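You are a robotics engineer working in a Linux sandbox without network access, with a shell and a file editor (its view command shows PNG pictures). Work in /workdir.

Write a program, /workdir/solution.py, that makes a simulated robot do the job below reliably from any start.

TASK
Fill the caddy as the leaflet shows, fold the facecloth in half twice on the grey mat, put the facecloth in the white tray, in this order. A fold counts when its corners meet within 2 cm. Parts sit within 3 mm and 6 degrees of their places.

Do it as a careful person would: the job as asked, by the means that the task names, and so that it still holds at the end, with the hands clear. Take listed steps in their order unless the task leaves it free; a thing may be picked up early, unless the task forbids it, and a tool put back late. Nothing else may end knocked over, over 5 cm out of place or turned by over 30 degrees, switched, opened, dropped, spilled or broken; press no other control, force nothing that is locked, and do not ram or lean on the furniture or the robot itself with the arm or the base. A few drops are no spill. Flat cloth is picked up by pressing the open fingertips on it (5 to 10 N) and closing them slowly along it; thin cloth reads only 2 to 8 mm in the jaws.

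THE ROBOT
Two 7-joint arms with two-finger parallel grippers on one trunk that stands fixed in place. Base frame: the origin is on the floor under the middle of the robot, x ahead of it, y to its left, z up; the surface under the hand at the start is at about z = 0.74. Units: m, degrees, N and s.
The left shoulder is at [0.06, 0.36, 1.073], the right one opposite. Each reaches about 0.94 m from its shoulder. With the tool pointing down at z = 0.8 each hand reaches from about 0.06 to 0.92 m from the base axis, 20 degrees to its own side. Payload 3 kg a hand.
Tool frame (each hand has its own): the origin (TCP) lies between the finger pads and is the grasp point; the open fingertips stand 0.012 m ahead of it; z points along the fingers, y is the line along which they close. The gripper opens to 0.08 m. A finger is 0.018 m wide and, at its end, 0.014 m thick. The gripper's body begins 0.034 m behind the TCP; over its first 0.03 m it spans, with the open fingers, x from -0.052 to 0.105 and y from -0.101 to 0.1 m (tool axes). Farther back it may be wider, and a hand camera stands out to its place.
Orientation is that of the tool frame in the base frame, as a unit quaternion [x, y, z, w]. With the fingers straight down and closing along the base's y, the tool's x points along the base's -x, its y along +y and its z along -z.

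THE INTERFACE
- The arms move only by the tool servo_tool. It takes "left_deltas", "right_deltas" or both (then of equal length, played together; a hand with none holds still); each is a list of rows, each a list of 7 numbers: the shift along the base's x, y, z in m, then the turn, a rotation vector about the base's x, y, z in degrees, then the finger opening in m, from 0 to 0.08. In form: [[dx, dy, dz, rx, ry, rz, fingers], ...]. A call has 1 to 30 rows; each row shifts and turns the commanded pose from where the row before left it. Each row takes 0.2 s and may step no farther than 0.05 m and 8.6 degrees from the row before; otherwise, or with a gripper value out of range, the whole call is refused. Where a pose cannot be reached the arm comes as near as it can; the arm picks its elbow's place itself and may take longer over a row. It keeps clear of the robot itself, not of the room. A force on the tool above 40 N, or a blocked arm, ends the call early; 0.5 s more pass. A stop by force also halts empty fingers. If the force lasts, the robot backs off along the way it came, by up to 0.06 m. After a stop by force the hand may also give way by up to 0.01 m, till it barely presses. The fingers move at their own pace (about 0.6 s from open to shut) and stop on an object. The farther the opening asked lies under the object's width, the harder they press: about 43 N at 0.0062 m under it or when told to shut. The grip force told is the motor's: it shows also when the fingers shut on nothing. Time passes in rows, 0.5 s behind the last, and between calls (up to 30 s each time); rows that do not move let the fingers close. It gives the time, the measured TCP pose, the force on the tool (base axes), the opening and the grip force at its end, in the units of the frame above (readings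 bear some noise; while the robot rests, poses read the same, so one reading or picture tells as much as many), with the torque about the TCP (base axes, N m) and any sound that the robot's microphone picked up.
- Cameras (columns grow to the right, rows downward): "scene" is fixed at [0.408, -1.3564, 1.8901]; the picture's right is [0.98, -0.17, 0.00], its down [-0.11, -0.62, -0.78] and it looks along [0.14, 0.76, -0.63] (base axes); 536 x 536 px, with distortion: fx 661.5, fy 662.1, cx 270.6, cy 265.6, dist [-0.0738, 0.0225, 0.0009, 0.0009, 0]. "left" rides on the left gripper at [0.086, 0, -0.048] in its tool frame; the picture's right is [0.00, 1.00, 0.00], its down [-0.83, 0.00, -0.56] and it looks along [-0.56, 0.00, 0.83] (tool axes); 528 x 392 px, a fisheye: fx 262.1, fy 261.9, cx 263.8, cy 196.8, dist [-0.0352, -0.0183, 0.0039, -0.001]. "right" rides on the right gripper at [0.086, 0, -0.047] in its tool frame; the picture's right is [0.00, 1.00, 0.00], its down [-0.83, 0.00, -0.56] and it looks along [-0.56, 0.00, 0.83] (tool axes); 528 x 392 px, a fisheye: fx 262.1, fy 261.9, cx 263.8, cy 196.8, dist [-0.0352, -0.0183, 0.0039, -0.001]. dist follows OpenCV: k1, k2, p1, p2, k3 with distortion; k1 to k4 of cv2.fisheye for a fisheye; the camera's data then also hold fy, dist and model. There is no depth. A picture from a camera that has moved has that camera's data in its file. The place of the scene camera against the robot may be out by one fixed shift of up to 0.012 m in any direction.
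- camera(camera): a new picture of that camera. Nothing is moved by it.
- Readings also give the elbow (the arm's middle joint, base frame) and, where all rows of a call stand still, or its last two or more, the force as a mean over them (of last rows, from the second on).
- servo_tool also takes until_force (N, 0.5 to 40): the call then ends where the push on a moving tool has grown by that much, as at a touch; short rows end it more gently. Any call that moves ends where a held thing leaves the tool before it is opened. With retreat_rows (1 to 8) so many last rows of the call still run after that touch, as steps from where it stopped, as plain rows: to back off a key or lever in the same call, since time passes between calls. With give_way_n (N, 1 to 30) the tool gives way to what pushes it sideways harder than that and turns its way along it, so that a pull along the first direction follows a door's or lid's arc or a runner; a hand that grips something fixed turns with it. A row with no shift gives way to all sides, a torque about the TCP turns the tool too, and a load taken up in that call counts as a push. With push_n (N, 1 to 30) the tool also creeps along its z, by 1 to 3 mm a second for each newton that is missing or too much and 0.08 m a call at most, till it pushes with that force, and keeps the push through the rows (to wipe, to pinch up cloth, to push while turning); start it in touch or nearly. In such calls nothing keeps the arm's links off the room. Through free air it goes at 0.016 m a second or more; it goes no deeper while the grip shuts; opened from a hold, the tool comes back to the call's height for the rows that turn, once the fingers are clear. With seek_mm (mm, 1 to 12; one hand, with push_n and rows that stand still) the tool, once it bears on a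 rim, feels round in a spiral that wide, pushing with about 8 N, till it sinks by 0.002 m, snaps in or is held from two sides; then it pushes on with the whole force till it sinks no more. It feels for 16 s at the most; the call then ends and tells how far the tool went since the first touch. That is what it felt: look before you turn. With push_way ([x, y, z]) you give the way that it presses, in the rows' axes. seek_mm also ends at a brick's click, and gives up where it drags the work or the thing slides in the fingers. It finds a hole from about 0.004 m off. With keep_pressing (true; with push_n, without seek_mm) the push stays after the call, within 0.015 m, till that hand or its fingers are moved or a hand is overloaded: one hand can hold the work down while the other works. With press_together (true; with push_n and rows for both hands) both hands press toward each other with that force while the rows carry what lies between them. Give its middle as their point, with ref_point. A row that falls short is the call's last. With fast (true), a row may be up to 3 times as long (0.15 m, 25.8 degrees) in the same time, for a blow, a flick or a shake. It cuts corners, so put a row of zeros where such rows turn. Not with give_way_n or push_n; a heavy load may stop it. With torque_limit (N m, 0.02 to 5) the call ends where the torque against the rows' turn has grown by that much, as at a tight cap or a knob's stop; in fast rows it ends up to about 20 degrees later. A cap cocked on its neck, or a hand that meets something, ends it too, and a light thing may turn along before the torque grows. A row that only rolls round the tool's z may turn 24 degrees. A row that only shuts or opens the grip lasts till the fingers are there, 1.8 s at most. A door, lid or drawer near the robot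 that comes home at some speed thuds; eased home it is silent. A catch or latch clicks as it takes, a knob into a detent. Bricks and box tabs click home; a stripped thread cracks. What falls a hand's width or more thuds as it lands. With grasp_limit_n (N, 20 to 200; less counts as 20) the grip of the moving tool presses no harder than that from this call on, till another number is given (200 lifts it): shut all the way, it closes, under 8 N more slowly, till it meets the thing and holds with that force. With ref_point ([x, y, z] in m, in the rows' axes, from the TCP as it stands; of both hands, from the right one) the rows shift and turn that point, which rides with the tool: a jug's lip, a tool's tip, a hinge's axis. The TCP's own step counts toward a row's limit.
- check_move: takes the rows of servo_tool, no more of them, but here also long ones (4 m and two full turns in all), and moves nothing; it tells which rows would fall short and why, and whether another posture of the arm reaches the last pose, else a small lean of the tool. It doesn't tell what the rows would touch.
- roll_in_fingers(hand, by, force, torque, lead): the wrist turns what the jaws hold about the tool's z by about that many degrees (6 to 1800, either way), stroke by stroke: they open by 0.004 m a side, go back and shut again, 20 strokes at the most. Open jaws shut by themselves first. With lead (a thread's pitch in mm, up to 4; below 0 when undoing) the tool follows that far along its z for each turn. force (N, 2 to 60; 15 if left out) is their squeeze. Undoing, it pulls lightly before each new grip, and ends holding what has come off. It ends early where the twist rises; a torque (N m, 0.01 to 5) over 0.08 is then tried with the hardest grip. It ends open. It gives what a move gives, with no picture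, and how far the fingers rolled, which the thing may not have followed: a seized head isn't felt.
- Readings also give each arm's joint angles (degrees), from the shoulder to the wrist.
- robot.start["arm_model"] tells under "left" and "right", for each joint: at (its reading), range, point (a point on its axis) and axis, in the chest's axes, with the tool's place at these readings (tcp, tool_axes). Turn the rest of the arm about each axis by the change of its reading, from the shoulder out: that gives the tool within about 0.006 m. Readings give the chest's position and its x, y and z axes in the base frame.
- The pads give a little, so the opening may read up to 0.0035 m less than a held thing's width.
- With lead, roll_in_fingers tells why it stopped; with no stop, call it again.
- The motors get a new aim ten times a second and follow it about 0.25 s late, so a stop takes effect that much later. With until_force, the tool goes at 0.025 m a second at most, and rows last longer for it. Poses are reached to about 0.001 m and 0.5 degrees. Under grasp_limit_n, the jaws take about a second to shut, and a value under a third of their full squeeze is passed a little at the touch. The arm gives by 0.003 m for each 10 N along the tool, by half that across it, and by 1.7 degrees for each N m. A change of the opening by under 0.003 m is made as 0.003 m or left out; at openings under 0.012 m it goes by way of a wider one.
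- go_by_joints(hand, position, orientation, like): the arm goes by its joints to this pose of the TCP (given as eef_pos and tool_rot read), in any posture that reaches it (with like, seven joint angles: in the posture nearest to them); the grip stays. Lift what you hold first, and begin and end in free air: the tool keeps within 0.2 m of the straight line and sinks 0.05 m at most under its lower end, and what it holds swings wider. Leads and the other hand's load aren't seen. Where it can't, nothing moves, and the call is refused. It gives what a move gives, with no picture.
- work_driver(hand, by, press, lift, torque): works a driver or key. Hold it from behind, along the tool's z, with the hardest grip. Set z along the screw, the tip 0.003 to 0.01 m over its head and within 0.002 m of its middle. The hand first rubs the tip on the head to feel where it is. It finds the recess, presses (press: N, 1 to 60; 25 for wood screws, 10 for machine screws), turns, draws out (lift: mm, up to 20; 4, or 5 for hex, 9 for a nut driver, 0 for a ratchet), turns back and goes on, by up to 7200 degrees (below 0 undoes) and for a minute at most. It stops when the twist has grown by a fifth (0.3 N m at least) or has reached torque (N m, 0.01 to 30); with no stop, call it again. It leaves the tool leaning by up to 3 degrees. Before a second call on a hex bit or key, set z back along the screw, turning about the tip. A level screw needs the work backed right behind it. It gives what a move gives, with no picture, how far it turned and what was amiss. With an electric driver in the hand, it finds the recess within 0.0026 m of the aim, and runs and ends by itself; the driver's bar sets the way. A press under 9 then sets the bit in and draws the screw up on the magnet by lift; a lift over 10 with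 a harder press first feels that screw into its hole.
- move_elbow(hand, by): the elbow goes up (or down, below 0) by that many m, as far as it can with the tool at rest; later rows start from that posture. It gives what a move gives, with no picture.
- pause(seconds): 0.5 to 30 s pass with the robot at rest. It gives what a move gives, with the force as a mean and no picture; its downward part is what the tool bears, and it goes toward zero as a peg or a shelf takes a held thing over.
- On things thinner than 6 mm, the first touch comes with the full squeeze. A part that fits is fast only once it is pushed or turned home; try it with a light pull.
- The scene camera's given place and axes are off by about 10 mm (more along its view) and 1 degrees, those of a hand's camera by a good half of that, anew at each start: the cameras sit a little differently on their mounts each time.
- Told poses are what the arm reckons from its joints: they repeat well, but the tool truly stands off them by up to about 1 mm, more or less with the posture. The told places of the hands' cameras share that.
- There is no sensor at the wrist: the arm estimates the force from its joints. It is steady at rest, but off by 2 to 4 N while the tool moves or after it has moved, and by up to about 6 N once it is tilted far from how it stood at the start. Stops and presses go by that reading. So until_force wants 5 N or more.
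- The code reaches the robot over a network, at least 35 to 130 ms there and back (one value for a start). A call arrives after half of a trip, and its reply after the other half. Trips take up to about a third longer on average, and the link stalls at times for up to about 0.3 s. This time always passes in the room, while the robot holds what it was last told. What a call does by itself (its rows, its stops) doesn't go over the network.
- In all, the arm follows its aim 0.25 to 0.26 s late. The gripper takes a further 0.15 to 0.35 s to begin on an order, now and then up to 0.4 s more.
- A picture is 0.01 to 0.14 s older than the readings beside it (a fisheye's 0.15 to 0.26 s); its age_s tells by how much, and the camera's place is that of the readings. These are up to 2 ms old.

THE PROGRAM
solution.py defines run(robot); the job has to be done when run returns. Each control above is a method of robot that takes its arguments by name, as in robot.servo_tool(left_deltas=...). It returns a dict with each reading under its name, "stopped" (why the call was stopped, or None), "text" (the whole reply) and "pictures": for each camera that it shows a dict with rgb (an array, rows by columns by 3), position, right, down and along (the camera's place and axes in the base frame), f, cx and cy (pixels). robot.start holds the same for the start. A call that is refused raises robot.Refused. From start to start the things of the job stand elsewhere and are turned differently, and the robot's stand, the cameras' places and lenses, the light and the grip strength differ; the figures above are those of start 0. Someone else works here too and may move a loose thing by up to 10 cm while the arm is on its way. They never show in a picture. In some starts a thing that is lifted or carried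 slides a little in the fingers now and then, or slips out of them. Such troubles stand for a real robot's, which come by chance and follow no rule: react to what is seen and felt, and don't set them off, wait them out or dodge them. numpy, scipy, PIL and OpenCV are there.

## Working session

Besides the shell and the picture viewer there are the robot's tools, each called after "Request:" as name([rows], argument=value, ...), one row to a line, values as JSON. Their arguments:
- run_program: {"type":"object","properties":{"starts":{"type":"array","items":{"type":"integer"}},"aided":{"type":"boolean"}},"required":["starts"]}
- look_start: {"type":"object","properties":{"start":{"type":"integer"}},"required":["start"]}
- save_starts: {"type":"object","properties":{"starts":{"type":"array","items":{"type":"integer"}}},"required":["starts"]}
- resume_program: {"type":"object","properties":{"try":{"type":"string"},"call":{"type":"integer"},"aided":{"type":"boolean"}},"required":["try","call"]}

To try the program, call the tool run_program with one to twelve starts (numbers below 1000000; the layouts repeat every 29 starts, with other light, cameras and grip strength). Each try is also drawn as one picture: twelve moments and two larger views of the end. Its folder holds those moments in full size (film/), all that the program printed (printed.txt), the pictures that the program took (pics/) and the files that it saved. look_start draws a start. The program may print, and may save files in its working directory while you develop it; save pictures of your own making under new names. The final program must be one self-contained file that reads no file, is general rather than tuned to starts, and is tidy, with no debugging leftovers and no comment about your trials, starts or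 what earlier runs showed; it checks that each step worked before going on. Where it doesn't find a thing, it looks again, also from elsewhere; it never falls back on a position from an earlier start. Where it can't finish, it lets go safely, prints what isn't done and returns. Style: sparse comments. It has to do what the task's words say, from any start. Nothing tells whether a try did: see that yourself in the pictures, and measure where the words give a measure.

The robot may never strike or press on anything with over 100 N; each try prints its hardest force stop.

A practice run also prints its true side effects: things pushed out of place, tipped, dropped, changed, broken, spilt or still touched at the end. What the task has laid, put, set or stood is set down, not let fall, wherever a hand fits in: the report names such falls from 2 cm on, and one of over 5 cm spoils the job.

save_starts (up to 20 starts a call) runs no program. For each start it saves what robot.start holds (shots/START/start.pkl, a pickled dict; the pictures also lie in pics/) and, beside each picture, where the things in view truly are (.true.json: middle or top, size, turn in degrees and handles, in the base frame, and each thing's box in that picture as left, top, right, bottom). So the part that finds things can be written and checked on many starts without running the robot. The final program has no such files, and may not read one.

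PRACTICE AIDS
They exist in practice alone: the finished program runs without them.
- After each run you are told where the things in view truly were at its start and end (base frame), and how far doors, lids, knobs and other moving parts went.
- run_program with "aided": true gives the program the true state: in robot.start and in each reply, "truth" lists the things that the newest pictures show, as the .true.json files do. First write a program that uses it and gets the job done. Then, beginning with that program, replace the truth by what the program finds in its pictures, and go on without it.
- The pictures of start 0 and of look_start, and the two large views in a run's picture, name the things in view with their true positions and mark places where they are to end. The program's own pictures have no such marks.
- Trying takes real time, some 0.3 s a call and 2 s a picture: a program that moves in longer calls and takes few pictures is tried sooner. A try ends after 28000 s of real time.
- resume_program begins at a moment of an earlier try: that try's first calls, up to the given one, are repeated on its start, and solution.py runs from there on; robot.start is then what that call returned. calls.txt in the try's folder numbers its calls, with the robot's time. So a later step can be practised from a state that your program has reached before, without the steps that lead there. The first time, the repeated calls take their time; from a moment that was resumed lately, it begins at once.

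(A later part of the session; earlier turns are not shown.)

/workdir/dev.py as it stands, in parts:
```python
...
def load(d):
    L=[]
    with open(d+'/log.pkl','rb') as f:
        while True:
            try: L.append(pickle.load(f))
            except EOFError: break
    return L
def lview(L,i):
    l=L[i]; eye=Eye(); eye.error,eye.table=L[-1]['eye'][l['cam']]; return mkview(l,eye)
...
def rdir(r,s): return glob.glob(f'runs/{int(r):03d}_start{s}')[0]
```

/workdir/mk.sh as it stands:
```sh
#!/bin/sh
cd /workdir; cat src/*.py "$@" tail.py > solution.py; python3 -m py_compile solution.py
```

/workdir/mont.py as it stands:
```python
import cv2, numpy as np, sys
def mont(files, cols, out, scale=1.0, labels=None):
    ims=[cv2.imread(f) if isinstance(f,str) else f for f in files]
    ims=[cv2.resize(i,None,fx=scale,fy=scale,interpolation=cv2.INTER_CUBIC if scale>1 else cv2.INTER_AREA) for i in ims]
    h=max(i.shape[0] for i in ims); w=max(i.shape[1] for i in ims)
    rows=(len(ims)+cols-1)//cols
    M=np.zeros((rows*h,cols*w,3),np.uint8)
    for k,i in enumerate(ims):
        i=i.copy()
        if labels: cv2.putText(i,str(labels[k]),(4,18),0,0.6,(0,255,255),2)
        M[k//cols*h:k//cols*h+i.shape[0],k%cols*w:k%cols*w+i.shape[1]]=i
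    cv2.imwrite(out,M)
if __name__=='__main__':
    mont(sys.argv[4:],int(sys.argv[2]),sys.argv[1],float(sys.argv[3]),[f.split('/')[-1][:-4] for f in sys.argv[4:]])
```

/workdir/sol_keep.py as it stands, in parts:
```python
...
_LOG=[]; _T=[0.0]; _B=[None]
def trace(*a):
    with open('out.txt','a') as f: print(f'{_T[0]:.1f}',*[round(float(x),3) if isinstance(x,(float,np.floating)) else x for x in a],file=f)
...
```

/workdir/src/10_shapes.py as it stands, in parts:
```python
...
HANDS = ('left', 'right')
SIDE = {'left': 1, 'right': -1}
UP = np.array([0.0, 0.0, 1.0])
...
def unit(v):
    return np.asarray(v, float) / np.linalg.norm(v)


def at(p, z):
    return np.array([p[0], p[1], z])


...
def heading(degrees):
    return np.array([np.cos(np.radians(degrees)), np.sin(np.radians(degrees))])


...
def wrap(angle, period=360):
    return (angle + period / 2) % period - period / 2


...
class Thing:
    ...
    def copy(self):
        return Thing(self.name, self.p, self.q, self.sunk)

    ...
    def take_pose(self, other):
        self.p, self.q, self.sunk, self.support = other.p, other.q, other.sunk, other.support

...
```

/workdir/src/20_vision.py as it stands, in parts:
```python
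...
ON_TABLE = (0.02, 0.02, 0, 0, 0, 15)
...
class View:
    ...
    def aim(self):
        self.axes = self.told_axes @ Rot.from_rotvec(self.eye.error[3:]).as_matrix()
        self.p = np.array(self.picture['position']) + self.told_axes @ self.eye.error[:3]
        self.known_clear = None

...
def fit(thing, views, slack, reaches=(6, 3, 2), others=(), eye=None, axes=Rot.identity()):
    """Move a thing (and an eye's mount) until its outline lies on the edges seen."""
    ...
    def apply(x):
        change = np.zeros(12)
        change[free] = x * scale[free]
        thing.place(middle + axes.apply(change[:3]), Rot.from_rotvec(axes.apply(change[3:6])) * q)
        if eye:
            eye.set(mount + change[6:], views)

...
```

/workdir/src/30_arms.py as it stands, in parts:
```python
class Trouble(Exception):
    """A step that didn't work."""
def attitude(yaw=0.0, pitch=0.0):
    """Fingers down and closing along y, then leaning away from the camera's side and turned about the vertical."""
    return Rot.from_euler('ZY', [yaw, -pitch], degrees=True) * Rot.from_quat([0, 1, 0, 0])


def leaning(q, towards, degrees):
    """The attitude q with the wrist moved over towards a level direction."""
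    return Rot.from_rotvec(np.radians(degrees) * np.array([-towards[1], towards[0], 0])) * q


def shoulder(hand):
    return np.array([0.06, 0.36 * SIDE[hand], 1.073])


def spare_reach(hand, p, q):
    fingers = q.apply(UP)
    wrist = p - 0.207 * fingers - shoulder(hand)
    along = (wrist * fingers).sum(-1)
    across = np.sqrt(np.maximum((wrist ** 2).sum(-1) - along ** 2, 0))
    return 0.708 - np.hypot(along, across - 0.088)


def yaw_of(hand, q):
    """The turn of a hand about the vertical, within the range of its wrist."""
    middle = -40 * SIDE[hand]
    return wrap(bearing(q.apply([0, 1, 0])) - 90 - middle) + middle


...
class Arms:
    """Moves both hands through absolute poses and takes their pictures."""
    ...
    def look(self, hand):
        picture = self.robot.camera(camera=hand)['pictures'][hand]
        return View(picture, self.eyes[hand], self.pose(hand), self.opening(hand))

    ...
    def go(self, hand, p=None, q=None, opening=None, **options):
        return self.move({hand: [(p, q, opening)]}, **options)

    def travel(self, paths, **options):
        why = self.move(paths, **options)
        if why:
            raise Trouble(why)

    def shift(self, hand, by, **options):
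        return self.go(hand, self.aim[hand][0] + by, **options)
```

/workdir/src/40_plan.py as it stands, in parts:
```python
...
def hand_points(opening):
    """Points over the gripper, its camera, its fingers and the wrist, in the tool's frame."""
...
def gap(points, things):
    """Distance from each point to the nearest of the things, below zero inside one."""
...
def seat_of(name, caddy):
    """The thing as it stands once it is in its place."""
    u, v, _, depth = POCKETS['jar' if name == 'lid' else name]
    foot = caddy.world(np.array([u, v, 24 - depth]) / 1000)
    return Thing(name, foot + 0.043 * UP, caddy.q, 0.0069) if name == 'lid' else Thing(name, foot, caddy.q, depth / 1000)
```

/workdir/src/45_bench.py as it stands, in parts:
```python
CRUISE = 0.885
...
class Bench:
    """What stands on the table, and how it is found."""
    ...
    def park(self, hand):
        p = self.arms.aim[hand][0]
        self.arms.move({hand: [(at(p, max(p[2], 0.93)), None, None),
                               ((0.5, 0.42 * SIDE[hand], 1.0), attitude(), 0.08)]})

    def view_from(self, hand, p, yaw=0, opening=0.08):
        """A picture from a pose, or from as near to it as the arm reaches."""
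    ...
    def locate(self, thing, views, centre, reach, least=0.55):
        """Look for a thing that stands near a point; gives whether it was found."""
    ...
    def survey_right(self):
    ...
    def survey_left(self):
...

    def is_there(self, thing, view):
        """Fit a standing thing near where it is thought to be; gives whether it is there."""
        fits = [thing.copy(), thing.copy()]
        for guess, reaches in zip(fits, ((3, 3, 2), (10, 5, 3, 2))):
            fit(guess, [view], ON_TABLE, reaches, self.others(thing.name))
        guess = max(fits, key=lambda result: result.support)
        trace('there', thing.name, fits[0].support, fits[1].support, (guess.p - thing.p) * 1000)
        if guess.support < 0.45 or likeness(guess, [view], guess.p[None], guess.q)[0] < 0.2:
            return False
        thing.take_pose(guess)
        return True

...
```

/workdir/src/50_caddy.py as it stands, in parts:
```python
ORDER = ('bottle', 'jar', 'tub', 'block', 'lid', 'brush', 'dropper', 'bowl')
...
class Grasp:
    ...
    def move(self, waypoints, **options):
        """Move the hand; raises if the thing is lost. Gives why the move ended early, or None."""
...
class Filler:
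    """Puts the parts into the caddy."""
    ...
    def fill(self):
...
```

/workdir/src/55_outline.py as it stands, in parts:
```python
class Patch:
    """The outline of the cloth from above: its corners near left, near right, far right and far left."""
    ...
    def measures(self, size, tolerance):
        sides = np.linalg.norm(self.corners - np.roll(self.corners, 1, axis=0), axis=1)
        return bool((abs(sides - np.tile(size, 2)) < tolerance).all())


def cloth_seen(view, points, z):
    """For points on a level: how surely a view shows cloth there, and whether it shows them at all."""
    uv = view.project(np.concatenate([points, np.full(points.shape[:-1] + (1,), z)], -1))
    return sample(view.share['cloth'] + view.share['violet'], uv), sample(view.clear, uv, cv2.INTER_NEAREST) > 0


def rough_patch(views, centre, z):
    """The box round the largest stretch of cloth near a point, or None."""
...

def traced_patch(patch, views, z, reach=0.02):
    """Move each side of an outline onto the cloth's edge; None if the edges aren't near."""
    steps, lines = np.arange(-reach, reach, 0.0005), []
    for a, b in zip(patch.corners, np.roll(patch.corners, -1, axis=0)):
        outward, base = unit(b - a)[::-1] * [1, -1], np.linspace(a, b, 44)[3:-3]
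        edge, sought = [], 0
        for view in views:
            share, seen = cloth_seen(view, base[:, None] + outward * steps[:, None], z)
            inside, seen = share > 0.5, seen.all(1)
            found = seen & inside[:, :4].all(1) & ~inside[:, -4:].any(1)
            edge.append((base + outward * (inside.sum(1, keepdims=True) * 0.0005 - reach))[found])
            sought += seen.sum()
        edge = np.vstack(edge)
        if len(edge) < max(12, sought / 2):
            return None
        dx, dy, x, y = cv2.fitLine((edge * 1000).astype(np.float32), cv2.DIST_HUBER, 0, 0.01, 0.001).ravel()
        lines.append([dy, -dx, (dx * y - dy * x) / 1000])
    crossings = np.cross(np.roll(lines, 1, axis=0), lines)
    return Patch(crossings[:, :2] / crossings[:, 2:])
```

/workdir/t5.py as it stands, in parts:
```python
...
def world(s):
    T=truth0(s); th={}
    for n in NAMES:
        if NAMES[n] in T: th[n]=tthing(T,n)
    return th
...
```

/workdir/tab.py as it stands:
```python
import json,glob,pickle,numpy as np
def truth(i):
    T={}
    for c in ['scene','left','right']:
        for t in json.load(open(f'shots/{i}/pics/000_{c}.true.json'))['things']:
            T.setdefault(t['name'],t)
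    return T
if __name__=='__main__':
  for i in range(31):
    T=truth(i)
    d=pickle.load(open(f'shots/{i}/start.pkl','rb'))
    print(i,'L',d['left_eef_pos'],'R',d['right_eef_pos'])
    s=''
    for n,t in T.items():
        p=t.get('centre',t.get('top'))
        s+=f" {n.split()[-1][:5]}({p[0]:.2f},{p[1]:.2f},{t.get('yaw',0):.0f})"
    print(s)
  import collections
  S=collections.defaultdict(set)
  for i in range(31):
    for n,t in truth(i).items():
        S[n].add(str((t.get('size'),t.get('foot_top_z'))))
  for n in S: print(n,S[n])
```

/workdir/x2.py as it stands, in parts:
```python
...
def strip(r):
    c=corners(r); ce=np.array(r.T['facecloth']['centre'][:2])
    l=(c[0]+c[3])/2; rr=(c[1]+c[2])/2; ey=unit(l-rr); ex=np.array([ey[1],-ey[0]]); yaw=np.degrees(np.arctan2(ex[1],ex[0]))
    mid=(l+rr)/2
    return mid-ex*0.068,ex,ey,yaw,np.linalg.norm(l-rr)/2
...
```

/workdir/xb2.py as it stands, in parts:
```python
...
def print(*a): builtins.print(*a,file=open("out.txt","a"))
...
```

View /workdir/v/m.png

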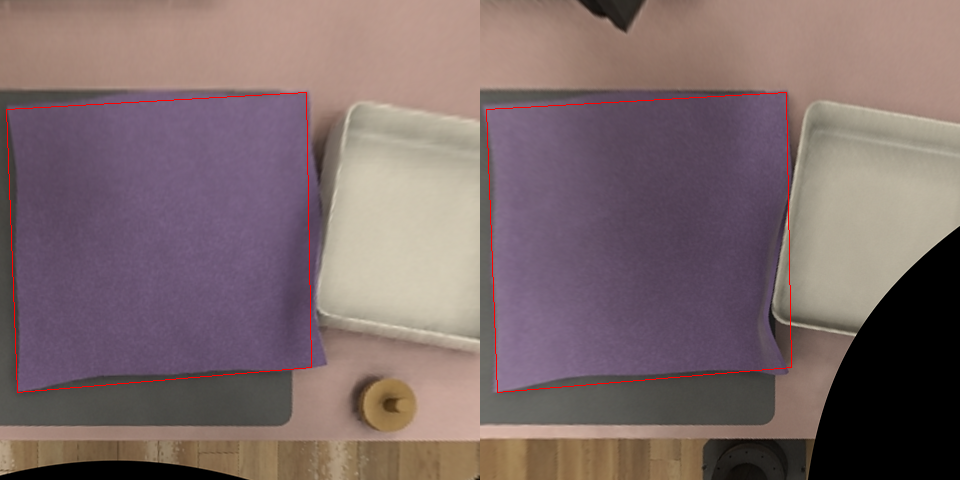

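```bash
cd /workdir && cat t5.py | head -20 | cut -c1-200; cat t14.py | cut -c1-220
```

```text
from dev import *
def world(s):
    T=truth0(s); th={}
    for n in NAMES:
        if NAMES[n] in T: th[n]=tthing(T,n)
    return th
if __name__=='__main__':
  for s in range(29):
    th=world(s); b=Bench(None); b.things.update(th); b.caddy,b.mat=th['caddy'],th['mat']; b.found=set(th)
    o=f'{s:2d} caddy {b.caddy.p[:2]} {b.caddy.yaw:.0f}'
    for n in ORDER:
        if n not in th: o+=' no '+n; continue
        t=th[n]
        if n=='lid' and spare_reach('left',t.p+0.03*UP,attitude())<0: t.p=np.array([b.mat.p[0]-0.05,np.clip(0,b.mat.p[1]-.06,b.mat.p[1]+.07),TABLE+PLY])
        g=seat_of(n,b.caddy); grip,take,put,_=plan_transfer('left',t,[g],b.others(n),b.back_edge())
        sp=spare_reach('left',put.p,put.q); sp2=spare_reach('left',put.p+0.035*UP,put.q); lean=np.degrees(np.arccos(-put.q.apply(UP)[2]))
        if sp<0.004 or min(take.room,put.room)<0.005 or lean>12: o+=f' | {n} spare {sp*1000:.0f} lean {lean:.0f} room {take.room*1000:.0f},{put.room*1000:.0f}'
        t.take_pose(g)
    print(o)
from t5 import *
def room(p,q,op,things): return gap(q.apply(hand_points(op))+p,things).min()*1000
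Y=np.array([0,1.])
for s in range(29):
    th=world(s); T=truth0(s); m=th['mat'].p; cad=th['caddy']
    things=[cad,th['tray']]+[seat_of(n,cad) for n in ORDER]
    c=np.array(T['facecloth']['own_corners'])[:,:2]
    if c[0][1]<c[1][1] or c[0][0]>c[3][0]: print('order',s,c)
    ex=unit(c[3]+c[2]-c[0]-c[1]); ey=np.array([-ex[1],ex[0]]); yaw=bearing(ex)
    rl=room(at((c[0]+c[3])/2-ey*0.018,0.755),attitude(yaw+90),0.055,things); rr=room(at((c[1]+c[2])/2+ey*0.018,0.755),attitude(yaw-90),0.055,things)
    o=f'{s:2d} mat {m[:2]} pinch {rl:.0f} {rr:.0f} sp {spare_reach("left",at((c[0]+c[3])/2,.755),attitude())*1000:.0f} tray {th["tray"].p[:2]-m[:2]} yaw {wrap(th["tray"].yaw,90):.0f} d {np.linalg.norm(th["tray"].p[:2]-sh
    for xo,yo in ((-0.09,-0.02),(-0.15,-0.02),(-0.15,0),(-0.15,0.015)):
        sc=room([m[0]+xo+0.1,m[1]+yo+0.14,0.757],leaning(attitude(),Y,7),0.042,things)
        la=room([m[0]+xo+0.1,m[1]+yo-0.15+0.018,0.772],leaning(attitude(),-Y,20),0.035,things)
        ca=room([m[0]+xo+0.11,m[1]+yo-0.15+0.056,0.765],attitude(),0.07,things)
        o+=f' {sc:.0f},{la:.0f},{ca:.0f} |'
    print(o)
```

```bash
cd /workdir && cat > t19.py <<'E'
from t5 import *
def room(p,q,op,things): return gap(q.apply(hand_points(op))+p,things).min()*1000
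for s in range(29):
    th=world(s); T=truth0(s); m=th['mat'].p; cad=th['caddy']
    things=[cad,th['tray']]+[seat_of(n,cad) for n in ORDER]
    C=np.array(T['facecloth']['own_corners']); c=C[:,:2]; P=Patch(c)
    rl=room(at(P.ends['left']-P.left*0.018,0.755),attitude(P.yaw+90),0.055,things); rr=room(at(P.ends['right']+P.left*0.018,0.755),attitude(P.yaw-90),0.055,things)
    g=lambda a,b,t:gap(np.c_[np.linspace(a,b,30),np.full(30,0.745)],[t]).min()*1000
    print(f'{s:2d} mat {m[:2]} cloth-mat {(P.middle-m[:2])*1000} yaw {P.yaw:.0f} size {P.size*1000} room {rl:.0f} {rr:.0f} edgegap tray {g(c[1],c[2],th["tray"]):.0f} caddy {g(c[0],c[3],cad):.0f} zmax {C[:,2].max()}')
E
python3 t19.py
```

```text
 0 mat [ 0.69 -0.06] cloth-mat [ -7.25 -23.75] yaw 6 size [283.56 301.26] room 137 39 edgegap tray 62 caddy 142 zmax 0.744
 1 mat [ 0.69 -0.06] cloth-mat [ 21.5  -21.75] yaw -10 size [283.71 301.35] room 75 26 edgegap tray 30 caddy 100 zmax 0.744
 2 mat [ 0.69 -0.01] cloth-mat [ -1.5 -13. ] yaw -4 size [283.78 301.42] room 133 49 edgegap tray 66 caddy 154 zmax 0.744
 3 mat [ 0.69 -0.11] cloth-mat [39.25  7.75] yaw 0 size [283.51 301.52] room 32 71 edgegap tray 77 caddy 40 zmax 0.744
 4 mat [ 0.74 -0.06] cloth-mat [-20.  -22.5] yaw 4 size [284.4  300.81] room 67 65 edgegap tray 47 caddy 67 zmax 0.744
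 5 mat [0.69 0.04] cloth-mat [41.   7.5] yaw -2 size [283.35 301.13] room 32 88 edgegap tray 93 caddy 46 zmax 0.744
 6 mat [ 0.69 -0.06] cloth-mat [ 20.25 -17.  ] yaw -7 size [283.2  300.98] room 36 23 edgegap tray 25 caddy 53 zmax 0.744
 7 mat [ 0.69 -0.16] cloth-mat [ 19.25 -39.  ] yaw -0 size [283.54 301.  ] room 74 28 edgegap tray 24 caddy 87 zmax 0.744
 8 mat [0.74 0.04] cloth-mat [-28.75   7.5 ] yaw 3 size [283.71 300.57] room 32 52 edgegap tray 78 caddy 24 zmax 0.744
 9 mat [ 0.69 -0.06] cloth-mat [ 34.25 -16.  ] yaw -4 size [283.52 300.63] room 105 24 edgegap tray 16 caddy 135 zmax 0.744
10 mat [ 0.69 -0.06] cloth-mat [ 30.25 -24.  ] yaw -6 size [283.31 301.26] room 30 44 edgegap tray 73 caddy 39 zmax 0.744
11 mat [0.69 0.04] cloth-mat [22.25  7.  ] yaw -4 size [283.6 301.7] room 34 57 edgegap tray 57 caddy 52 zmax 0.744
12 mat [ 0.69 -0.06] cloth-mat [  8.25 -24.5 ] yaw 5 size [283.21 300.26] room 48 73 edgegap tray 100 caddy 51 zmax 0.744
13 mat [ 0.69 -0.06] cloth-mat [ 16. -46.] yaw 3 size [279.11 297.74] room 89 3 edgegap tray -5 caddy 103 zmax 0.766
14 mat [ 0.69 -0.16] cloth-mat [  6. -24.] yaw 8 size [283.69 300.7 ] room 80 39 edgegap tray 66 caddy 73 zmax 0.744
15 mat [ 0.69 -0.06] cloth-mat [20.25  0.5 ] yaw 3 size [283.71 300.57] room 73 65 edgegap tray 96 caddy 84 zmax 0.744
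16 mat [ 0.69 -0.06] cloth-mat [  7.25 -19.75] yaw 6 size [283.84 300.6 ] room 24 44 edgegap tray 50 caddy 23 zmax 0.744
17 mat [ 0.74 -0.01] cloth-mat [ 23.  -23.5] yaw -1 size [284.06 301.  ] room 73 23 edgegap tray 27 caddy 102 zmax 0.744
18 mat [ 0.69 -0.16] cloth-mat [ 29.  -10.5] yaw 2 size [283.11 301.37] room 34 25 edgegap tray 35 caddy 52 zmax 0.744
19 mat [ 0.69 -0.16] cloth-mat [13.75 11.75] yaw -9 size [282.52 300.81] room 30 46 edgegap tray 61 caddy 37 zmax 0.744
20 mat [0.74 0.04] cloth-mat [ 19.   -16.25] yaw -3 size [283.67 300.87] room 55 59 edgegap tray 88 caddy 81 zmax 0.744
21 mat [ 0.69 -0.01] cloth-mat [ 6.  24.5] yaw 0 size [284.01 301.03] room 34 41 edgegap tray 66 caddy 31 zmax 0.744
22 mat [ 0.69 -0.06] cloth-mat [-28.75   1.75] yaw 2 size [283.57 300.8 ] room 72 58 edgegap tray 42 caddy 68 zmax 0.744
23 mat [0.69 0.04] cloth-mat [ 33.  -27.5] yaw 4 size [283.51 301.04] room 76 24 edgegap tray 29 caddy 91 zmax 0.744
24 mat [ 0.69 -0.11] cloth-mat [ 16. -19.] yaw 4 size [283.45 300.88] room 89 23 edgegap tray 19 caddy 116 zmax 0.744
25 mat [ 0.69 -0.11] cloth-mat [-24.75  -5.25] yaw 2 size [283.57 300.8 ] room 157 49 edgegap tray 57 caddy 171 zmax 0.744
26 mat [ 0.69 -0.01] cloth-mat [25.  7.] yaw 8 size [283.43 300.39] room 21 99 edgegap tray 112 caddy 15 zmax 0.744
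27 mat [0.69 0.04] cloth-mat [-4.   1.5] yaw 2 size [284.06 301.33] room 31 28 edgegap tray 50 caddy 13 zmax 0.744
28 mat [ 0.69 -0.06] cloth-mat [14.25  5.5 ] yaw 0 size [283.51 301.03] room 111 84 edgegap tray 82 caddy 128 zmax 0.744
```

```bash
cd /workdir && cat > t20.py <<'E'
from dev import *
def tip(view, corner, outward, z, reach=0.022, area=50):
    steps = np.arange(-reach, reach, 0.0005)
    points = np.stack(np.meshgrid(steps, steps), -1) + corner
    share, seen = cloth_seen(view, points, z)
    cloth = points[cv2.morphologyEx((share > 0.5).astype(np.uint8), cv2.MORPH_OPEN, np.ones((3, 3))) > 0]
    if seen.mean() < 0.98 or len(cloth) < 600: return None
    p = cloth[np.argsort(cloth @ outward)[-area*4:]].mean(0)
    return p if abs(p - corner).max() < reach - 0.007 else None
if __name__=='__main__':
  for s in (0,4,13):
    d=rdir(61,s); L=load(d)
    c=[t for l in L if l['tag']=='outline' for t in l['truth'] if t['name']=='facecloth'][0]
    P=Patch(np.array(c['own_corners'])[:,:2]); print('==',s)
    for i,l in enumerate(L[:14]):
        if l['tag'] in('outline','first_fold','survey_right') :
            v=lview(L,i); out=[]
            for k,cn in enumerate(P.corners):
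                o=heading(P.yaw+135+90*k); p=tip(v,cn,o,0.744)
                out.append(' '*11 if p is None else '%5.1f %5.1f'%tuple((p+0.0035*o-cn)*1000))
            print(i,l['tag'][:8].ljust(8),l['cam'][0],' | '.join(out))
E
python3 t20.py
```

```text
== 0
0 survey_r r   1.6   0.7 |   0.9   1.5 |   0.9   1.7 |   1.8   1.7
1 survey_r r             |   1.1   0.8 |   1.2   1.6 |   1.9   3.7
2 survey_r r   2.1  -0.7 |   1.3   1.1 |   0.6  -0.2 |   2.4  -0.2
3 survey_r r             |   1.3   0.7 |   1.0   0.2 |   3.1   0.6
4 survey_r r   1.9   0.6 |   0.9   1.5 |   1.9   1.9 |   2.6   3.0
11 outline  r   2.2   0.1 |   1.4   1.8 |   1.3   0.4 |   2.9   0.2
12 first_fo l  -0.5  -0.6 |             |             |   1.3   0.4
13 first_fo r             |   0.1   0.9 |   1.4  -0.7 |            
== 4
0 survey_r r   1.3  -1.9 |   0.2  -0.9 |   1.0  -0.7 |   2.2  -1.9
1 survey_r r             |   0.6  -1.9 |  -1.0  -0.7 |   0.5  -1.0
2 survey_r r   1.8  -1.5 |   1.0  -0.8 |   0.5  -4.2 |   2.0  -2.9
3 survey_r r             |   1.0  -0.3 |   0.6  -2.1 |   2.1  -1.5
4 survey_r r   3.3  -2.5 |   0.6  -0.9 |  -0.6  -0.8 |   0.4  -1.1
11 outline  r   2.1  -1.3 |   1.2  -0.0 |   0.3  -2.0 |   1.9  -2.0
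12 first_fo l   1.3  -0.7 |             |             |   1.5  -0.1
13 first_fo r             |   0.5   0.8 |   0.3  -1.4 |            
== 13
0 survey_r r   0.9  -0.5 |   3.2  -1.1 |  -0.7  -0.4 |   1.8  -0.9
1 survey_r r             |             |  -0.9  -1.6 |   1.4  -0.1
2 survey_r r   1.2  -1.3 |             |  -0.1  -2.4 |   1.9  -2.1
3 survey_r r             |   1.0 -15.5 |  -0.2  -1.7 |   2.6  -0.9
4 survey_r r   2.1   0.5 |  -6.2   4.2 |  -0.3  -0.4 |   2.4   0.3
11 outline  r   0.9  -0.5 |   1.9 -13.6 |  -1.5  -1.1 |   2.5  -1.9
12 first_fo l   0.0  -0.8 |             |             |   1.0   1.0
13 first_fo r             |             |   0.2  -1.5 |            
```

```bash
cd /workdir && python3 - <<'E'
s=open('src/55_outline.py').read()
i=s.index('def traced_patch')
s=s[:i]+'''def corner_seen(view, guess, outward, z):
    """The tip of the cloth's outline near a point, or None if the view doesn't show one there."""
    steps = np.arange(-0.022, 0.022, 0.0005)
    for _ in range(3):
        points = np.stack(np.meshgrid(steps, steps), -1) + guess
        share, seen = cloth_seen(view, points, z)
        cloth = points[cv2.morphologyEx((share > 0.5).astype(np.uint8), cv2.MORPH_OPEN, np.ones((3, 3))) > 0]
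        if len(cloth) < 250:
            guess = guess - 0.015 * outward
            continue
        guess, before = cloth[np.argsort(cloth @ outward)[-200:]].mean(0) + 0.0035 * outward, guess
        if np.linalg.norm(guess - before) < 0.008:
            return guess if seen.mean() > 0.95 else None
    return None


def traced_patch(patch, views, heights):
    """Move each corner of an outline to where the nearest of the views shows it; None if one isn't seen."""
    corners = []
    for k, (guess, z) in enumerate(zip(patch.corners, heights)):
        ordered = sorted(views, key=lambda view: np.linalg.norm(view.tool[0][:2] - guess))
        tips = (corner_seen(view, guess, heading(patch.yaw + 135 + 90 * k), z) for view in ordered)
        corners.append(next((tip for tip in tips if tip is not None), None))
    return None if any(corner is None for corner in corners) else Patch(corners)
'''
open('src/55_outline.py','w').write(s)
E
cat > src/60_cloth.py <<'E'


# By the number of folds: the size of the cloth's outline and the heights of its corners.
CLOTH = {0: ((0.284, 0.301), (0.744, 0.744, 0.744, 0.744)),
         1: ((0.148, 0.303), (0.748, 0.748, 0.748, 0.746)),
         2: ((0.15, 0.16), (0.755, 0.753, 0.753, 0.755))}
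AHEAD = heading(0)
PRESS = {'push_way': [0, 0, -1]}
V = dict(sy=0.01, bl=0.002, br=0.0045, bite=0.036, short=0.018, ddx=0.001, dx=0.035, tl=15, zend=0.774, grip=(0.0, -0.006), drag=(0, 1), L=0.07, f=12, w=0.07)


class Folder:
    """Folds the facecloth and lays it in the tray."""

    def __init__(self, bench):
        self.bench, self.arms = bench, bench.arms
        self.centre, self.folds = bench.mat.p[:2], 0

    def outline(self):
        """Look down on the cloth, from more sides if need be, and tell from its size how often it is folded."""
        views = []
        for yaw in (0, 60, -60, 0):
            height, back = (0.93, 0.01) if self.folds and len(views) != 1 else (1.0, 0.066)
            views.append(self.bench.view_from('right', at(self.centre - heading(yaw) * back, height), yaw))
            rough = rough_patch(views, self.centre, 0.747)
            if not rough:
                continue
            self.centre = rough.middle
            self.folds = min(CLOTH, key=lambda folds: abs(np.log(rough.size.prod() / np.prod(CLOTH[folds][0]))))
            patch = traced_patch(rough, views, CLOTH[self.folds][1])
            if patch:
                trace('outline', self.folds, np.round(patch.corners * 1000, 1).tolist(), patch.size * 1000, patch.yaw)
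                truth_cloth(self.folds)
                return patch
        raise Trouble('the facecloth was not found')

    def look_again(self, patch, hands):
        """The outline as the hands see it from close by; raises if the cloth has been moved."""
        near = traced_patch(patch, [self.arms.look(hand) for hand in hands], CLOTH[self.folds][1])
        trace('near', near and np.round(near.corners * 1000, 1).tolist())
        if not near or np.linalg.norm(near.middle - patch.middle) > 0.008:
            raise Trouble('the facecloth has moved')
        return near

    def hover(self, poses, opening):
        arms = self.arms
        arms.travel({hand: [(at(arms.aim[hand][0], max(arms.aim[hand][0][2], CRUISE)), None, None),
                            (at(p, CRUISE), q, opening), (p, None, None)] for hand, (p, q) in poses.items()},
                    rest=2, grasp_limit_n=200)

    def press(self, places, force):
        """Set the open fingertips on the cloth."""
        self.arms.travel({hand: [(p + 0.02 * UP, None, None)] for hand, p in places.items()})
        self.arms.travel({hand: [(p, None, None)] for hand, p in places.items()}, step=0.01)
        self.arms.move(dict.fromkeys(places, [(None, None, None)] * 6), push_n=force, **PRESS)

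    def pinch(self, places, force):
        """Press on the cloth and gather it between the fingers."""
        self.press(places, force)
        closing = [(None, None, opening) for opening in np.linspace(self.arms.asked['right'], 0, 11)[1:]]
        self.arms.move(dict.fromkeys(places, closing), rest=3, push_n=force, **PRESS)
        self.arms.move(dict.fromkeys(places, [(None, None, 0)]), rest=2)

    def unpinch(self, hands, width):
        """Spread the gathered cloth flat again and lift the hands off it."""
        arms = self.arms
        arms.move(dict.fromkeys(hands, [(None, None, 0)] * 4), push_n=10, **PRESS)
        opening = [(None, None, opening) for opening in np.linspace(0.025, width + 0.004, 9)]
        arms.move(dict.fromkeys(hands, opening), rest=3, push_n=10, **PRESS)
        arms.move({hand: [(arms.aim[hand][0] + 0.07 * UP, None, None)] for hand in hands}, step=0.015)

    def holds(self, hands, least):
        trace('holds', [self.arms.opening(hand) for hand in hands])
        return all(self.arms.opening(hand) > least for hand in hands)

    def is_crowded(self, patch):
        """Whether the sides of the flat cloth are too near other things, or too far off, for both hands."""
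        others = self.bench.others()
        sides = np.vstack([np.linspace(*patch.corners[pair], 20) for pair in ([0, 3], [1, 2])])
        hands = [attitude(patch.yaw + 90 * SIDE[hand]).apply(hand_points(0.055))
                 + at(patch.ends[hand] - SIDE[hand] * 0.018 * patch.left, 0.755) for hand in HANDS]
        return (gap(np.c_[sides, np.full(len(sides), 0.745)], others).min() < 0.005
                or gap(np.vstack(hands), others).min() < 0.012
                or min(spare_reach(hand, at(patch.ends[hand], 0.755), attitude()) for hand in HANDS) < 0.01)

    def slide(self, patch):
        """Draw the flat cloth to the middle of the mat."""
        self.hover({'right': (at(patch.middle, 0.85), attitude(patch.yaw))}, 0.07)
        self.press({'right': at(patch.middle, 0.766)}, 8)
        self.centre = self.bench.mat.p[:2] + (0, -0.005)
        self.arms.go('right', at(self.centre, self.arms.aim['right'][0][2]), attitude(), step=0.005, push_n=8, **PRESS)
        self.arms.shift('right', 0.07 * UP, step=0.015)

    def first_fold(self, patch):
        """Lift the cloth by the middles of its sides, so that it hangs in two, and lay it down toward the robot."""
        arms, mat = self.arms, self.bench.mat

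        def grips(patch):
            return {hand: patch.ends[hand] - SIDE[hand] * 0.018 * patch.left + beyond * patch.ahead
                    for hand, beyond in zip(HANDS, (V['bl'], V['br']))}

        for hand in HANDS[::-1]:
            p = grips(patch)[hand] + 0.04 * SIDE[hand] * patch.left
            self.hover({hand: (at(p, 0.9), attitude(patch.yaw + 90 * SIDE[hand]))}, 0.055)
        self.hover({hand: (at(p, 0.82), None) for hand, p in grips(patch).items()}, 0.055)
        places = grips(self.look_again(patch, HANDS))
        self.pinch({hand: at(p, 0.766) for hand, p in places.items()}, 9)
        if not self.holds(HANDS, 0.002):
            self.unpinch(HANDS, 0.055)
            raise Trouble('the facecloth was missed')
        arms.travel({hand: [(at(p - SIDE[hand] * 0.003 * patch.left, 0.9), None, None)] for hand, p in places.items()},
                    step=0.012)
        half = np.linalg.norm(places['left'] - places['right']) / 2 - 0.003

        def laying(hand, share):
            p = mat.p[:2] + (0.137 * share - 0.15, V['sy'] + SIDE[hand] * half)
            q = leaning(attitude(90 * SIDE[hand]), -AHEAD, max(0, 15 - 19 * share))
            return at(p, 0.772 + 0.1195 * share), q, None

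        arms.travel({hand: [laying(hand, 1)] for hand in HANDS}, step=0.015, rest=3)
        arms.travel({hand: [laying(hand, share) for share in np.linspace(1, 0, 9)[1:]] for hand in HANDS},
                    step=0.012, rest=2)
        arms.move(dict.fromkeys(HANDS, [(None, None, 0.035)]), rest=2)
        arms.move({hand: [(arms.aim[hand][0] + (-0.02, 0, 0.06), None, None)] for hand in HANDS}, step=0.015)
        self.centre, self.folds = mat.p[:2] + (-0.045, 0.01), 1

    def second_fold(self, patch):
        """Pin the left end with one finger, push its edge up with the other, and turn it over onto the right end."""
        arms, left, bite = self.arms, patch.left, V['bite']

        def scooping(opening, rise=0.0):
            half = max(opening, 0.008) / 2
            edge = patch.ends['left'] + V['dx'] * patch.ahead
            return at(edge + left * (half + 0.0025 - bite), 0.75 + 0.122 * half + rise)

        openings = np.r_[np.arange(bite + 0.006, 0.011, -0.004), 0]
        self.hover({'right': (scooping(openings[0], 0.08), leaning(attitude(patch.yaw), left, 7))}, openings[0])
        self.look_again(patch, ['right'])
        arms.travel({'right': [(scooping(openings[0], 0.024), None, None)]})
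        arms.go('right', scooping(openings[0]), step=0.006, rest=2)
        arms.move({'right': [(scooping(now), None, then) for now, then in zip(openings, np.r_[openings[1:], 0])]}, rest=3)
        arms.go('right', opening=0)
        start, end = scooping(0)[:2], patch.ends['right'] + V['short'] * left + (V['dx'] + V['ddx']) * patch.ahead

        def turning_over(angle):
            z = 0.758 + (V['zend'] - 0.758) * angle / np.pi + 0.1 * np.sin(angle)
            lean = 7 - (7 + V['tl']) * np.clip((angle - 0.17) / 2.27, 0, 1)
            return at(start + (end - start) * (1 - np.cos(angle)) / 2, z), leaning(attitude(patch.yaw), left, lean), None

        arc = [turning_over(angle) for angle in np.radians([5, *range(15, 151, 15), 162, 172, 180])]
        arms.move({'right': arc[:2]}, step=0.02, rest=1)
        if not self.holds(['right'], 0.004):
            arms.move({'right': [arc[0], (None, None, 0.045)]}, step=0.01, rest=3)
            raise Trouble('the end of the facecloth was missed')
        arms.travel({'right': arc[2:]}, step=0.02, rest=2)
        arms.go('right', opening=0.035, rest=3)
        arms.shift('right', at(-0.03 * left, 0.04), step=0.012)
        self.centre, self.folds = patch.middle - 0.075 * left, 2

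    def way_down(self, z):
        """Poses that set the hanging cloth's lower end in the tray and draw the rest out flat from there."""
        tray, grip, drag, length = self.bench.tray, np.array(V['grip']), unit(V['drag']), V['L']

        def reaching(p, yaw):
            towards = unit((shoulder('right') - p)[:2])
            turns = [leaning(attitude(yaw), towards, lean) for lean in range(0, 46, 3)]
            return next((q for q in turns if spare_reach('right', p, q) > 0.004), turns[-1])

        def way(yaw):
            frame = np.array([heading(yaw), heading(yaw + 90)])
            end, slope = at(tray.p[:2] + grip @ frame, z), at(-drag @ frame * length * 1.1, length)
            points = [end + slope + 0.05 * UP, *(end + slope * share for share in np.linspace(1, 0, 5))]
            return [(p, reaching(p, yaw), None) for p in points]

        def awkwardness(poses):
            tilts = [abs(q.as_matrix()[2, :2]) for _, q, _ in poses]
            return (tilts[-1] + 0.2 * tilts[1]) @ [1, 3] + 1e-3 * abs(yaw_of('right', poses[-1][1]))

        return min((way(yaw) for yaw in wrap(tray.yaw, 90) + np.arange(-90, 181, 90) if -100 < yaw < 185), key=awkwardness)

    def into_tray(self, patch):
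        """Gather all layers near their open edge, carry them over and lay them out in the tray."""
        arms, frame = self.arms, np.array([patch.ahead, patch.left])
        grip, drag, length, width = np.array(V['grip']), unit(V['drag']), V['L'], V['w']
        place = patch.middle + grip @ frame
        self.hover({'right': (at(place, 0.85), attitude(patch.yaw))}, width)
        self.look_again(patch, ['right'])
        self.pinch({'right': at(place, 0.776)}, V['f'])
        if not self.holds(['right'], 0.012):
            self.unpinch(['right'], width)
            raise Trouble('not all layers of the facecloth were caught')
        z = arms.aim['right'][0][2] + 0.014
        trail = -drag @ frame * length
        arms.travel({'right': [(at(place + 0.6 * trail, z + length), None, None),
                               (at(place + trail, z + length + 0.07), None, None)]}, step=0.012, rest=1)
        for _ in range(3):
            way, aimed = self.way_down(z), self.bench.tray.p
            trace('way', [(round(yaw_of('right', q)), round(np.degrees(np.arccos(-q.apply(UP)[2])))) for _, q, _ in way[::5]])
            arms.travel({'right': way[:1]}, step=0.02, rest=2)
            self.bench.track_tray([arms.look('right')])
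            trace('tray', (self.bench.tray.p - aimed) * 1000, self.bench.tray.support)
            if np.linalg.norm(self.bench.tray.p - aimed) < 0.01:
                break
        arms.travel({'right': self.way_down(z)[1:]}, step=0.01, rest=2)
        self.unpinch(['right'], width)
        self.centre = self.bench.tray.p[:2]

    def let_go(self):
        """Set down what the hands still hold and lift them."""
        arms = self.arms
        holding = [hand for hand in HANDS if arms.asked[hand] == 0]
        if holding:
            arms.move({hand: [(at(arms.aim[hand][0], 0.77), None, None)] for hand in holding}, step=0.005, until_force=7)
            arms.move(dict.fromkeys(holding, [(None, None, 0.05)]), rest=3)

    def fold_and_stow(self):
        bench = self.bench
        for _ in range(10):
            bench.park('left')
            patch = self.outline()
            if not patch.measures(CLOTH[self.folds][0], 0.03):
                raise Trouble('the facecloth does not lie neatly')
            if self.folds == 2 and np.linalg.norm(patch.middle - bench.tray.p[:2]) < 0.03:
                return
            try:
                if self.folds == 0 and self.is_crowded(patch):
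                    self.slide(patch)
                else:
                    (self.first_fold, self.second_fold, self.into_tray)[self.folds](patch)
            except Trouble as trouble:
                trace('TROUBLE', trouble)
                self.let_go()
        raise Trouble('the facecloth could not be taken')
E
python3 - <<'E'
s=open('/workdir/src/45_bench.py').read()
s=s.replace('''    def is_there(self, thing, view):''','''    def track_tray(self, views):
        """Fit the tray where it was, or else search round there, leaving aside what the cloth hides."""
        for view in views:
            view.known_clear = view.clear * (cv2.dilate(view.share['cloth'], np.ones((7, 7))) < 0.5)
        tray = self.tray.copy()
        if fit(tray, views, ON_TABLE, (8, 5, 3, 2)) > 0.5:
            self.tray.take_pose(tray)
        else:
            self.locate(self.tray, views, self.tray.p, 0.13, 0.5)

    def is_there(self, thing, view):''')
s=s.replace('''        p = self.arms.aim[hand][0]
        self.arms.move({hand: [(at(p, max(p[2], 0.93)), None, None),
                               ((0.5, 0.42 * SIDE[hand], 1.0), attitude(), 0.08)]})''','''        p, aside = self.arms.aim[hand][0], np.array([0.5, 0.42 * SIDE[hand], 1.0])
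        if np.linalg.norm(p - aside) > 0.01:
            self.arms.move({hand: [(at(p, max(p[2], 0.93)), None, None), (aside, attitude(), 0.08)]})''')
open('/workdir/src/45_bench.py','w').write(s)
E
cat > src/90_run.py <<'E'


def run(robot):
    bench = Bench(Arms(robot))
    bench.survey_right()
    bench.park('right')
    bench.survey_left()
    Filler(bench).fill()
    Folder(bench).fold_and_stow()
    bench.park('right')
E
cat > xc.py <<'E'


def truth_cloth(tag):
    t=[t for t in _LOG[-1]['truth'] or [] if t['name']=='facecloth']
    if not t: return
    t=t[0]; c=np.array(t['own_corners'])[:,:2]; y=Rot.from_euler('z',0)
    trace('##',tag,np.round(c*1000).astype(int).tolist(),'top',t['top_z'],t['lies_open'])
VARS=[dict(grip=(0,-0.006),drag=(0,1),L=0.07),dict(grip=(0.042,-0.018),drag=(1,0),L=0.12),dict(grip=(-0.04,-0.004),drag=(-1,0.6),L=0.12)]
_run0=run
def run(robot):
    k=int(sum(robot.start['right_eef_pos'])*1e4)%len(VARS); k=1; V.update(VARS[k]); trace('VAR',k,V)
    _run0(robot)
E
cat > sc.py <<'E'
import glob,sys,re,numpy as np
for r in sys.argv[1:]:
  for d in sorted(glob.glob(f'runs/{int(r):03d}_*'),key=lambda d:int(d.split('start')[1])):
    o=d.split('/')[1].replace('_start',':')
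    for l in open(d+'/out.txt'):
        w=l.split()
        if len(w)<2: continue
        if w[1]=='VAR': o+=' V'+w[2]
        if w[1]=='holds': o+=' op'+','.join('%.1f'%(1000*x) for x in eval(''.join(w[2:])))
        if w[1]=='outline': P=np.array(eval(l[l.index('[['):l.index(']]')+2]))
        if w[1]=='way': o+=' '+''.join(w[2:])
        if w[1]=='##' and w[2]!='0':
            c=np.array(eval(l[l.index('[['):l.index(']]')+2]))
            if w[2]=='1': o+=' |1 L%d,%d R%d,%d'%(*(c[3]-c[0]),*(c[2]-c[1]))
            else:
                k=np.argmin(np.linalg.norm(P-c.mean(0),axis=1)); e=P[k]-P[k-1]+P[(k+1)%4]-P[k-2]; a=np.round(np.arctan2(e[1],e[0])/np.pi*180/15)*15 if k!=2 else 0
                a=np.radians(a); R=np.array([[np.cos(a),-np.sin(a)],[np.sin(a),np.cos(a)]]); m=np.round((c-c[1])@R).astype(int)
                o+=' |2 c0(%d,%d) c2(%d,%d) c3(%d,%d) MAX %.0f top %s'%(*m[0],*m[2],*m[3],max(np.linalg.norm(a-b) for a in c for b in c),w[-2][2:])
        if (w[1]=='TROUBLE' and 'facecloth' in l) or 'Error' in l or 'Trouble:' in l or 'Refused' in l: o+=' !!'+l.strip()[-60:]
    print(o)
E
./mk.sh xc.py && echo ok
```

```text
ok
```

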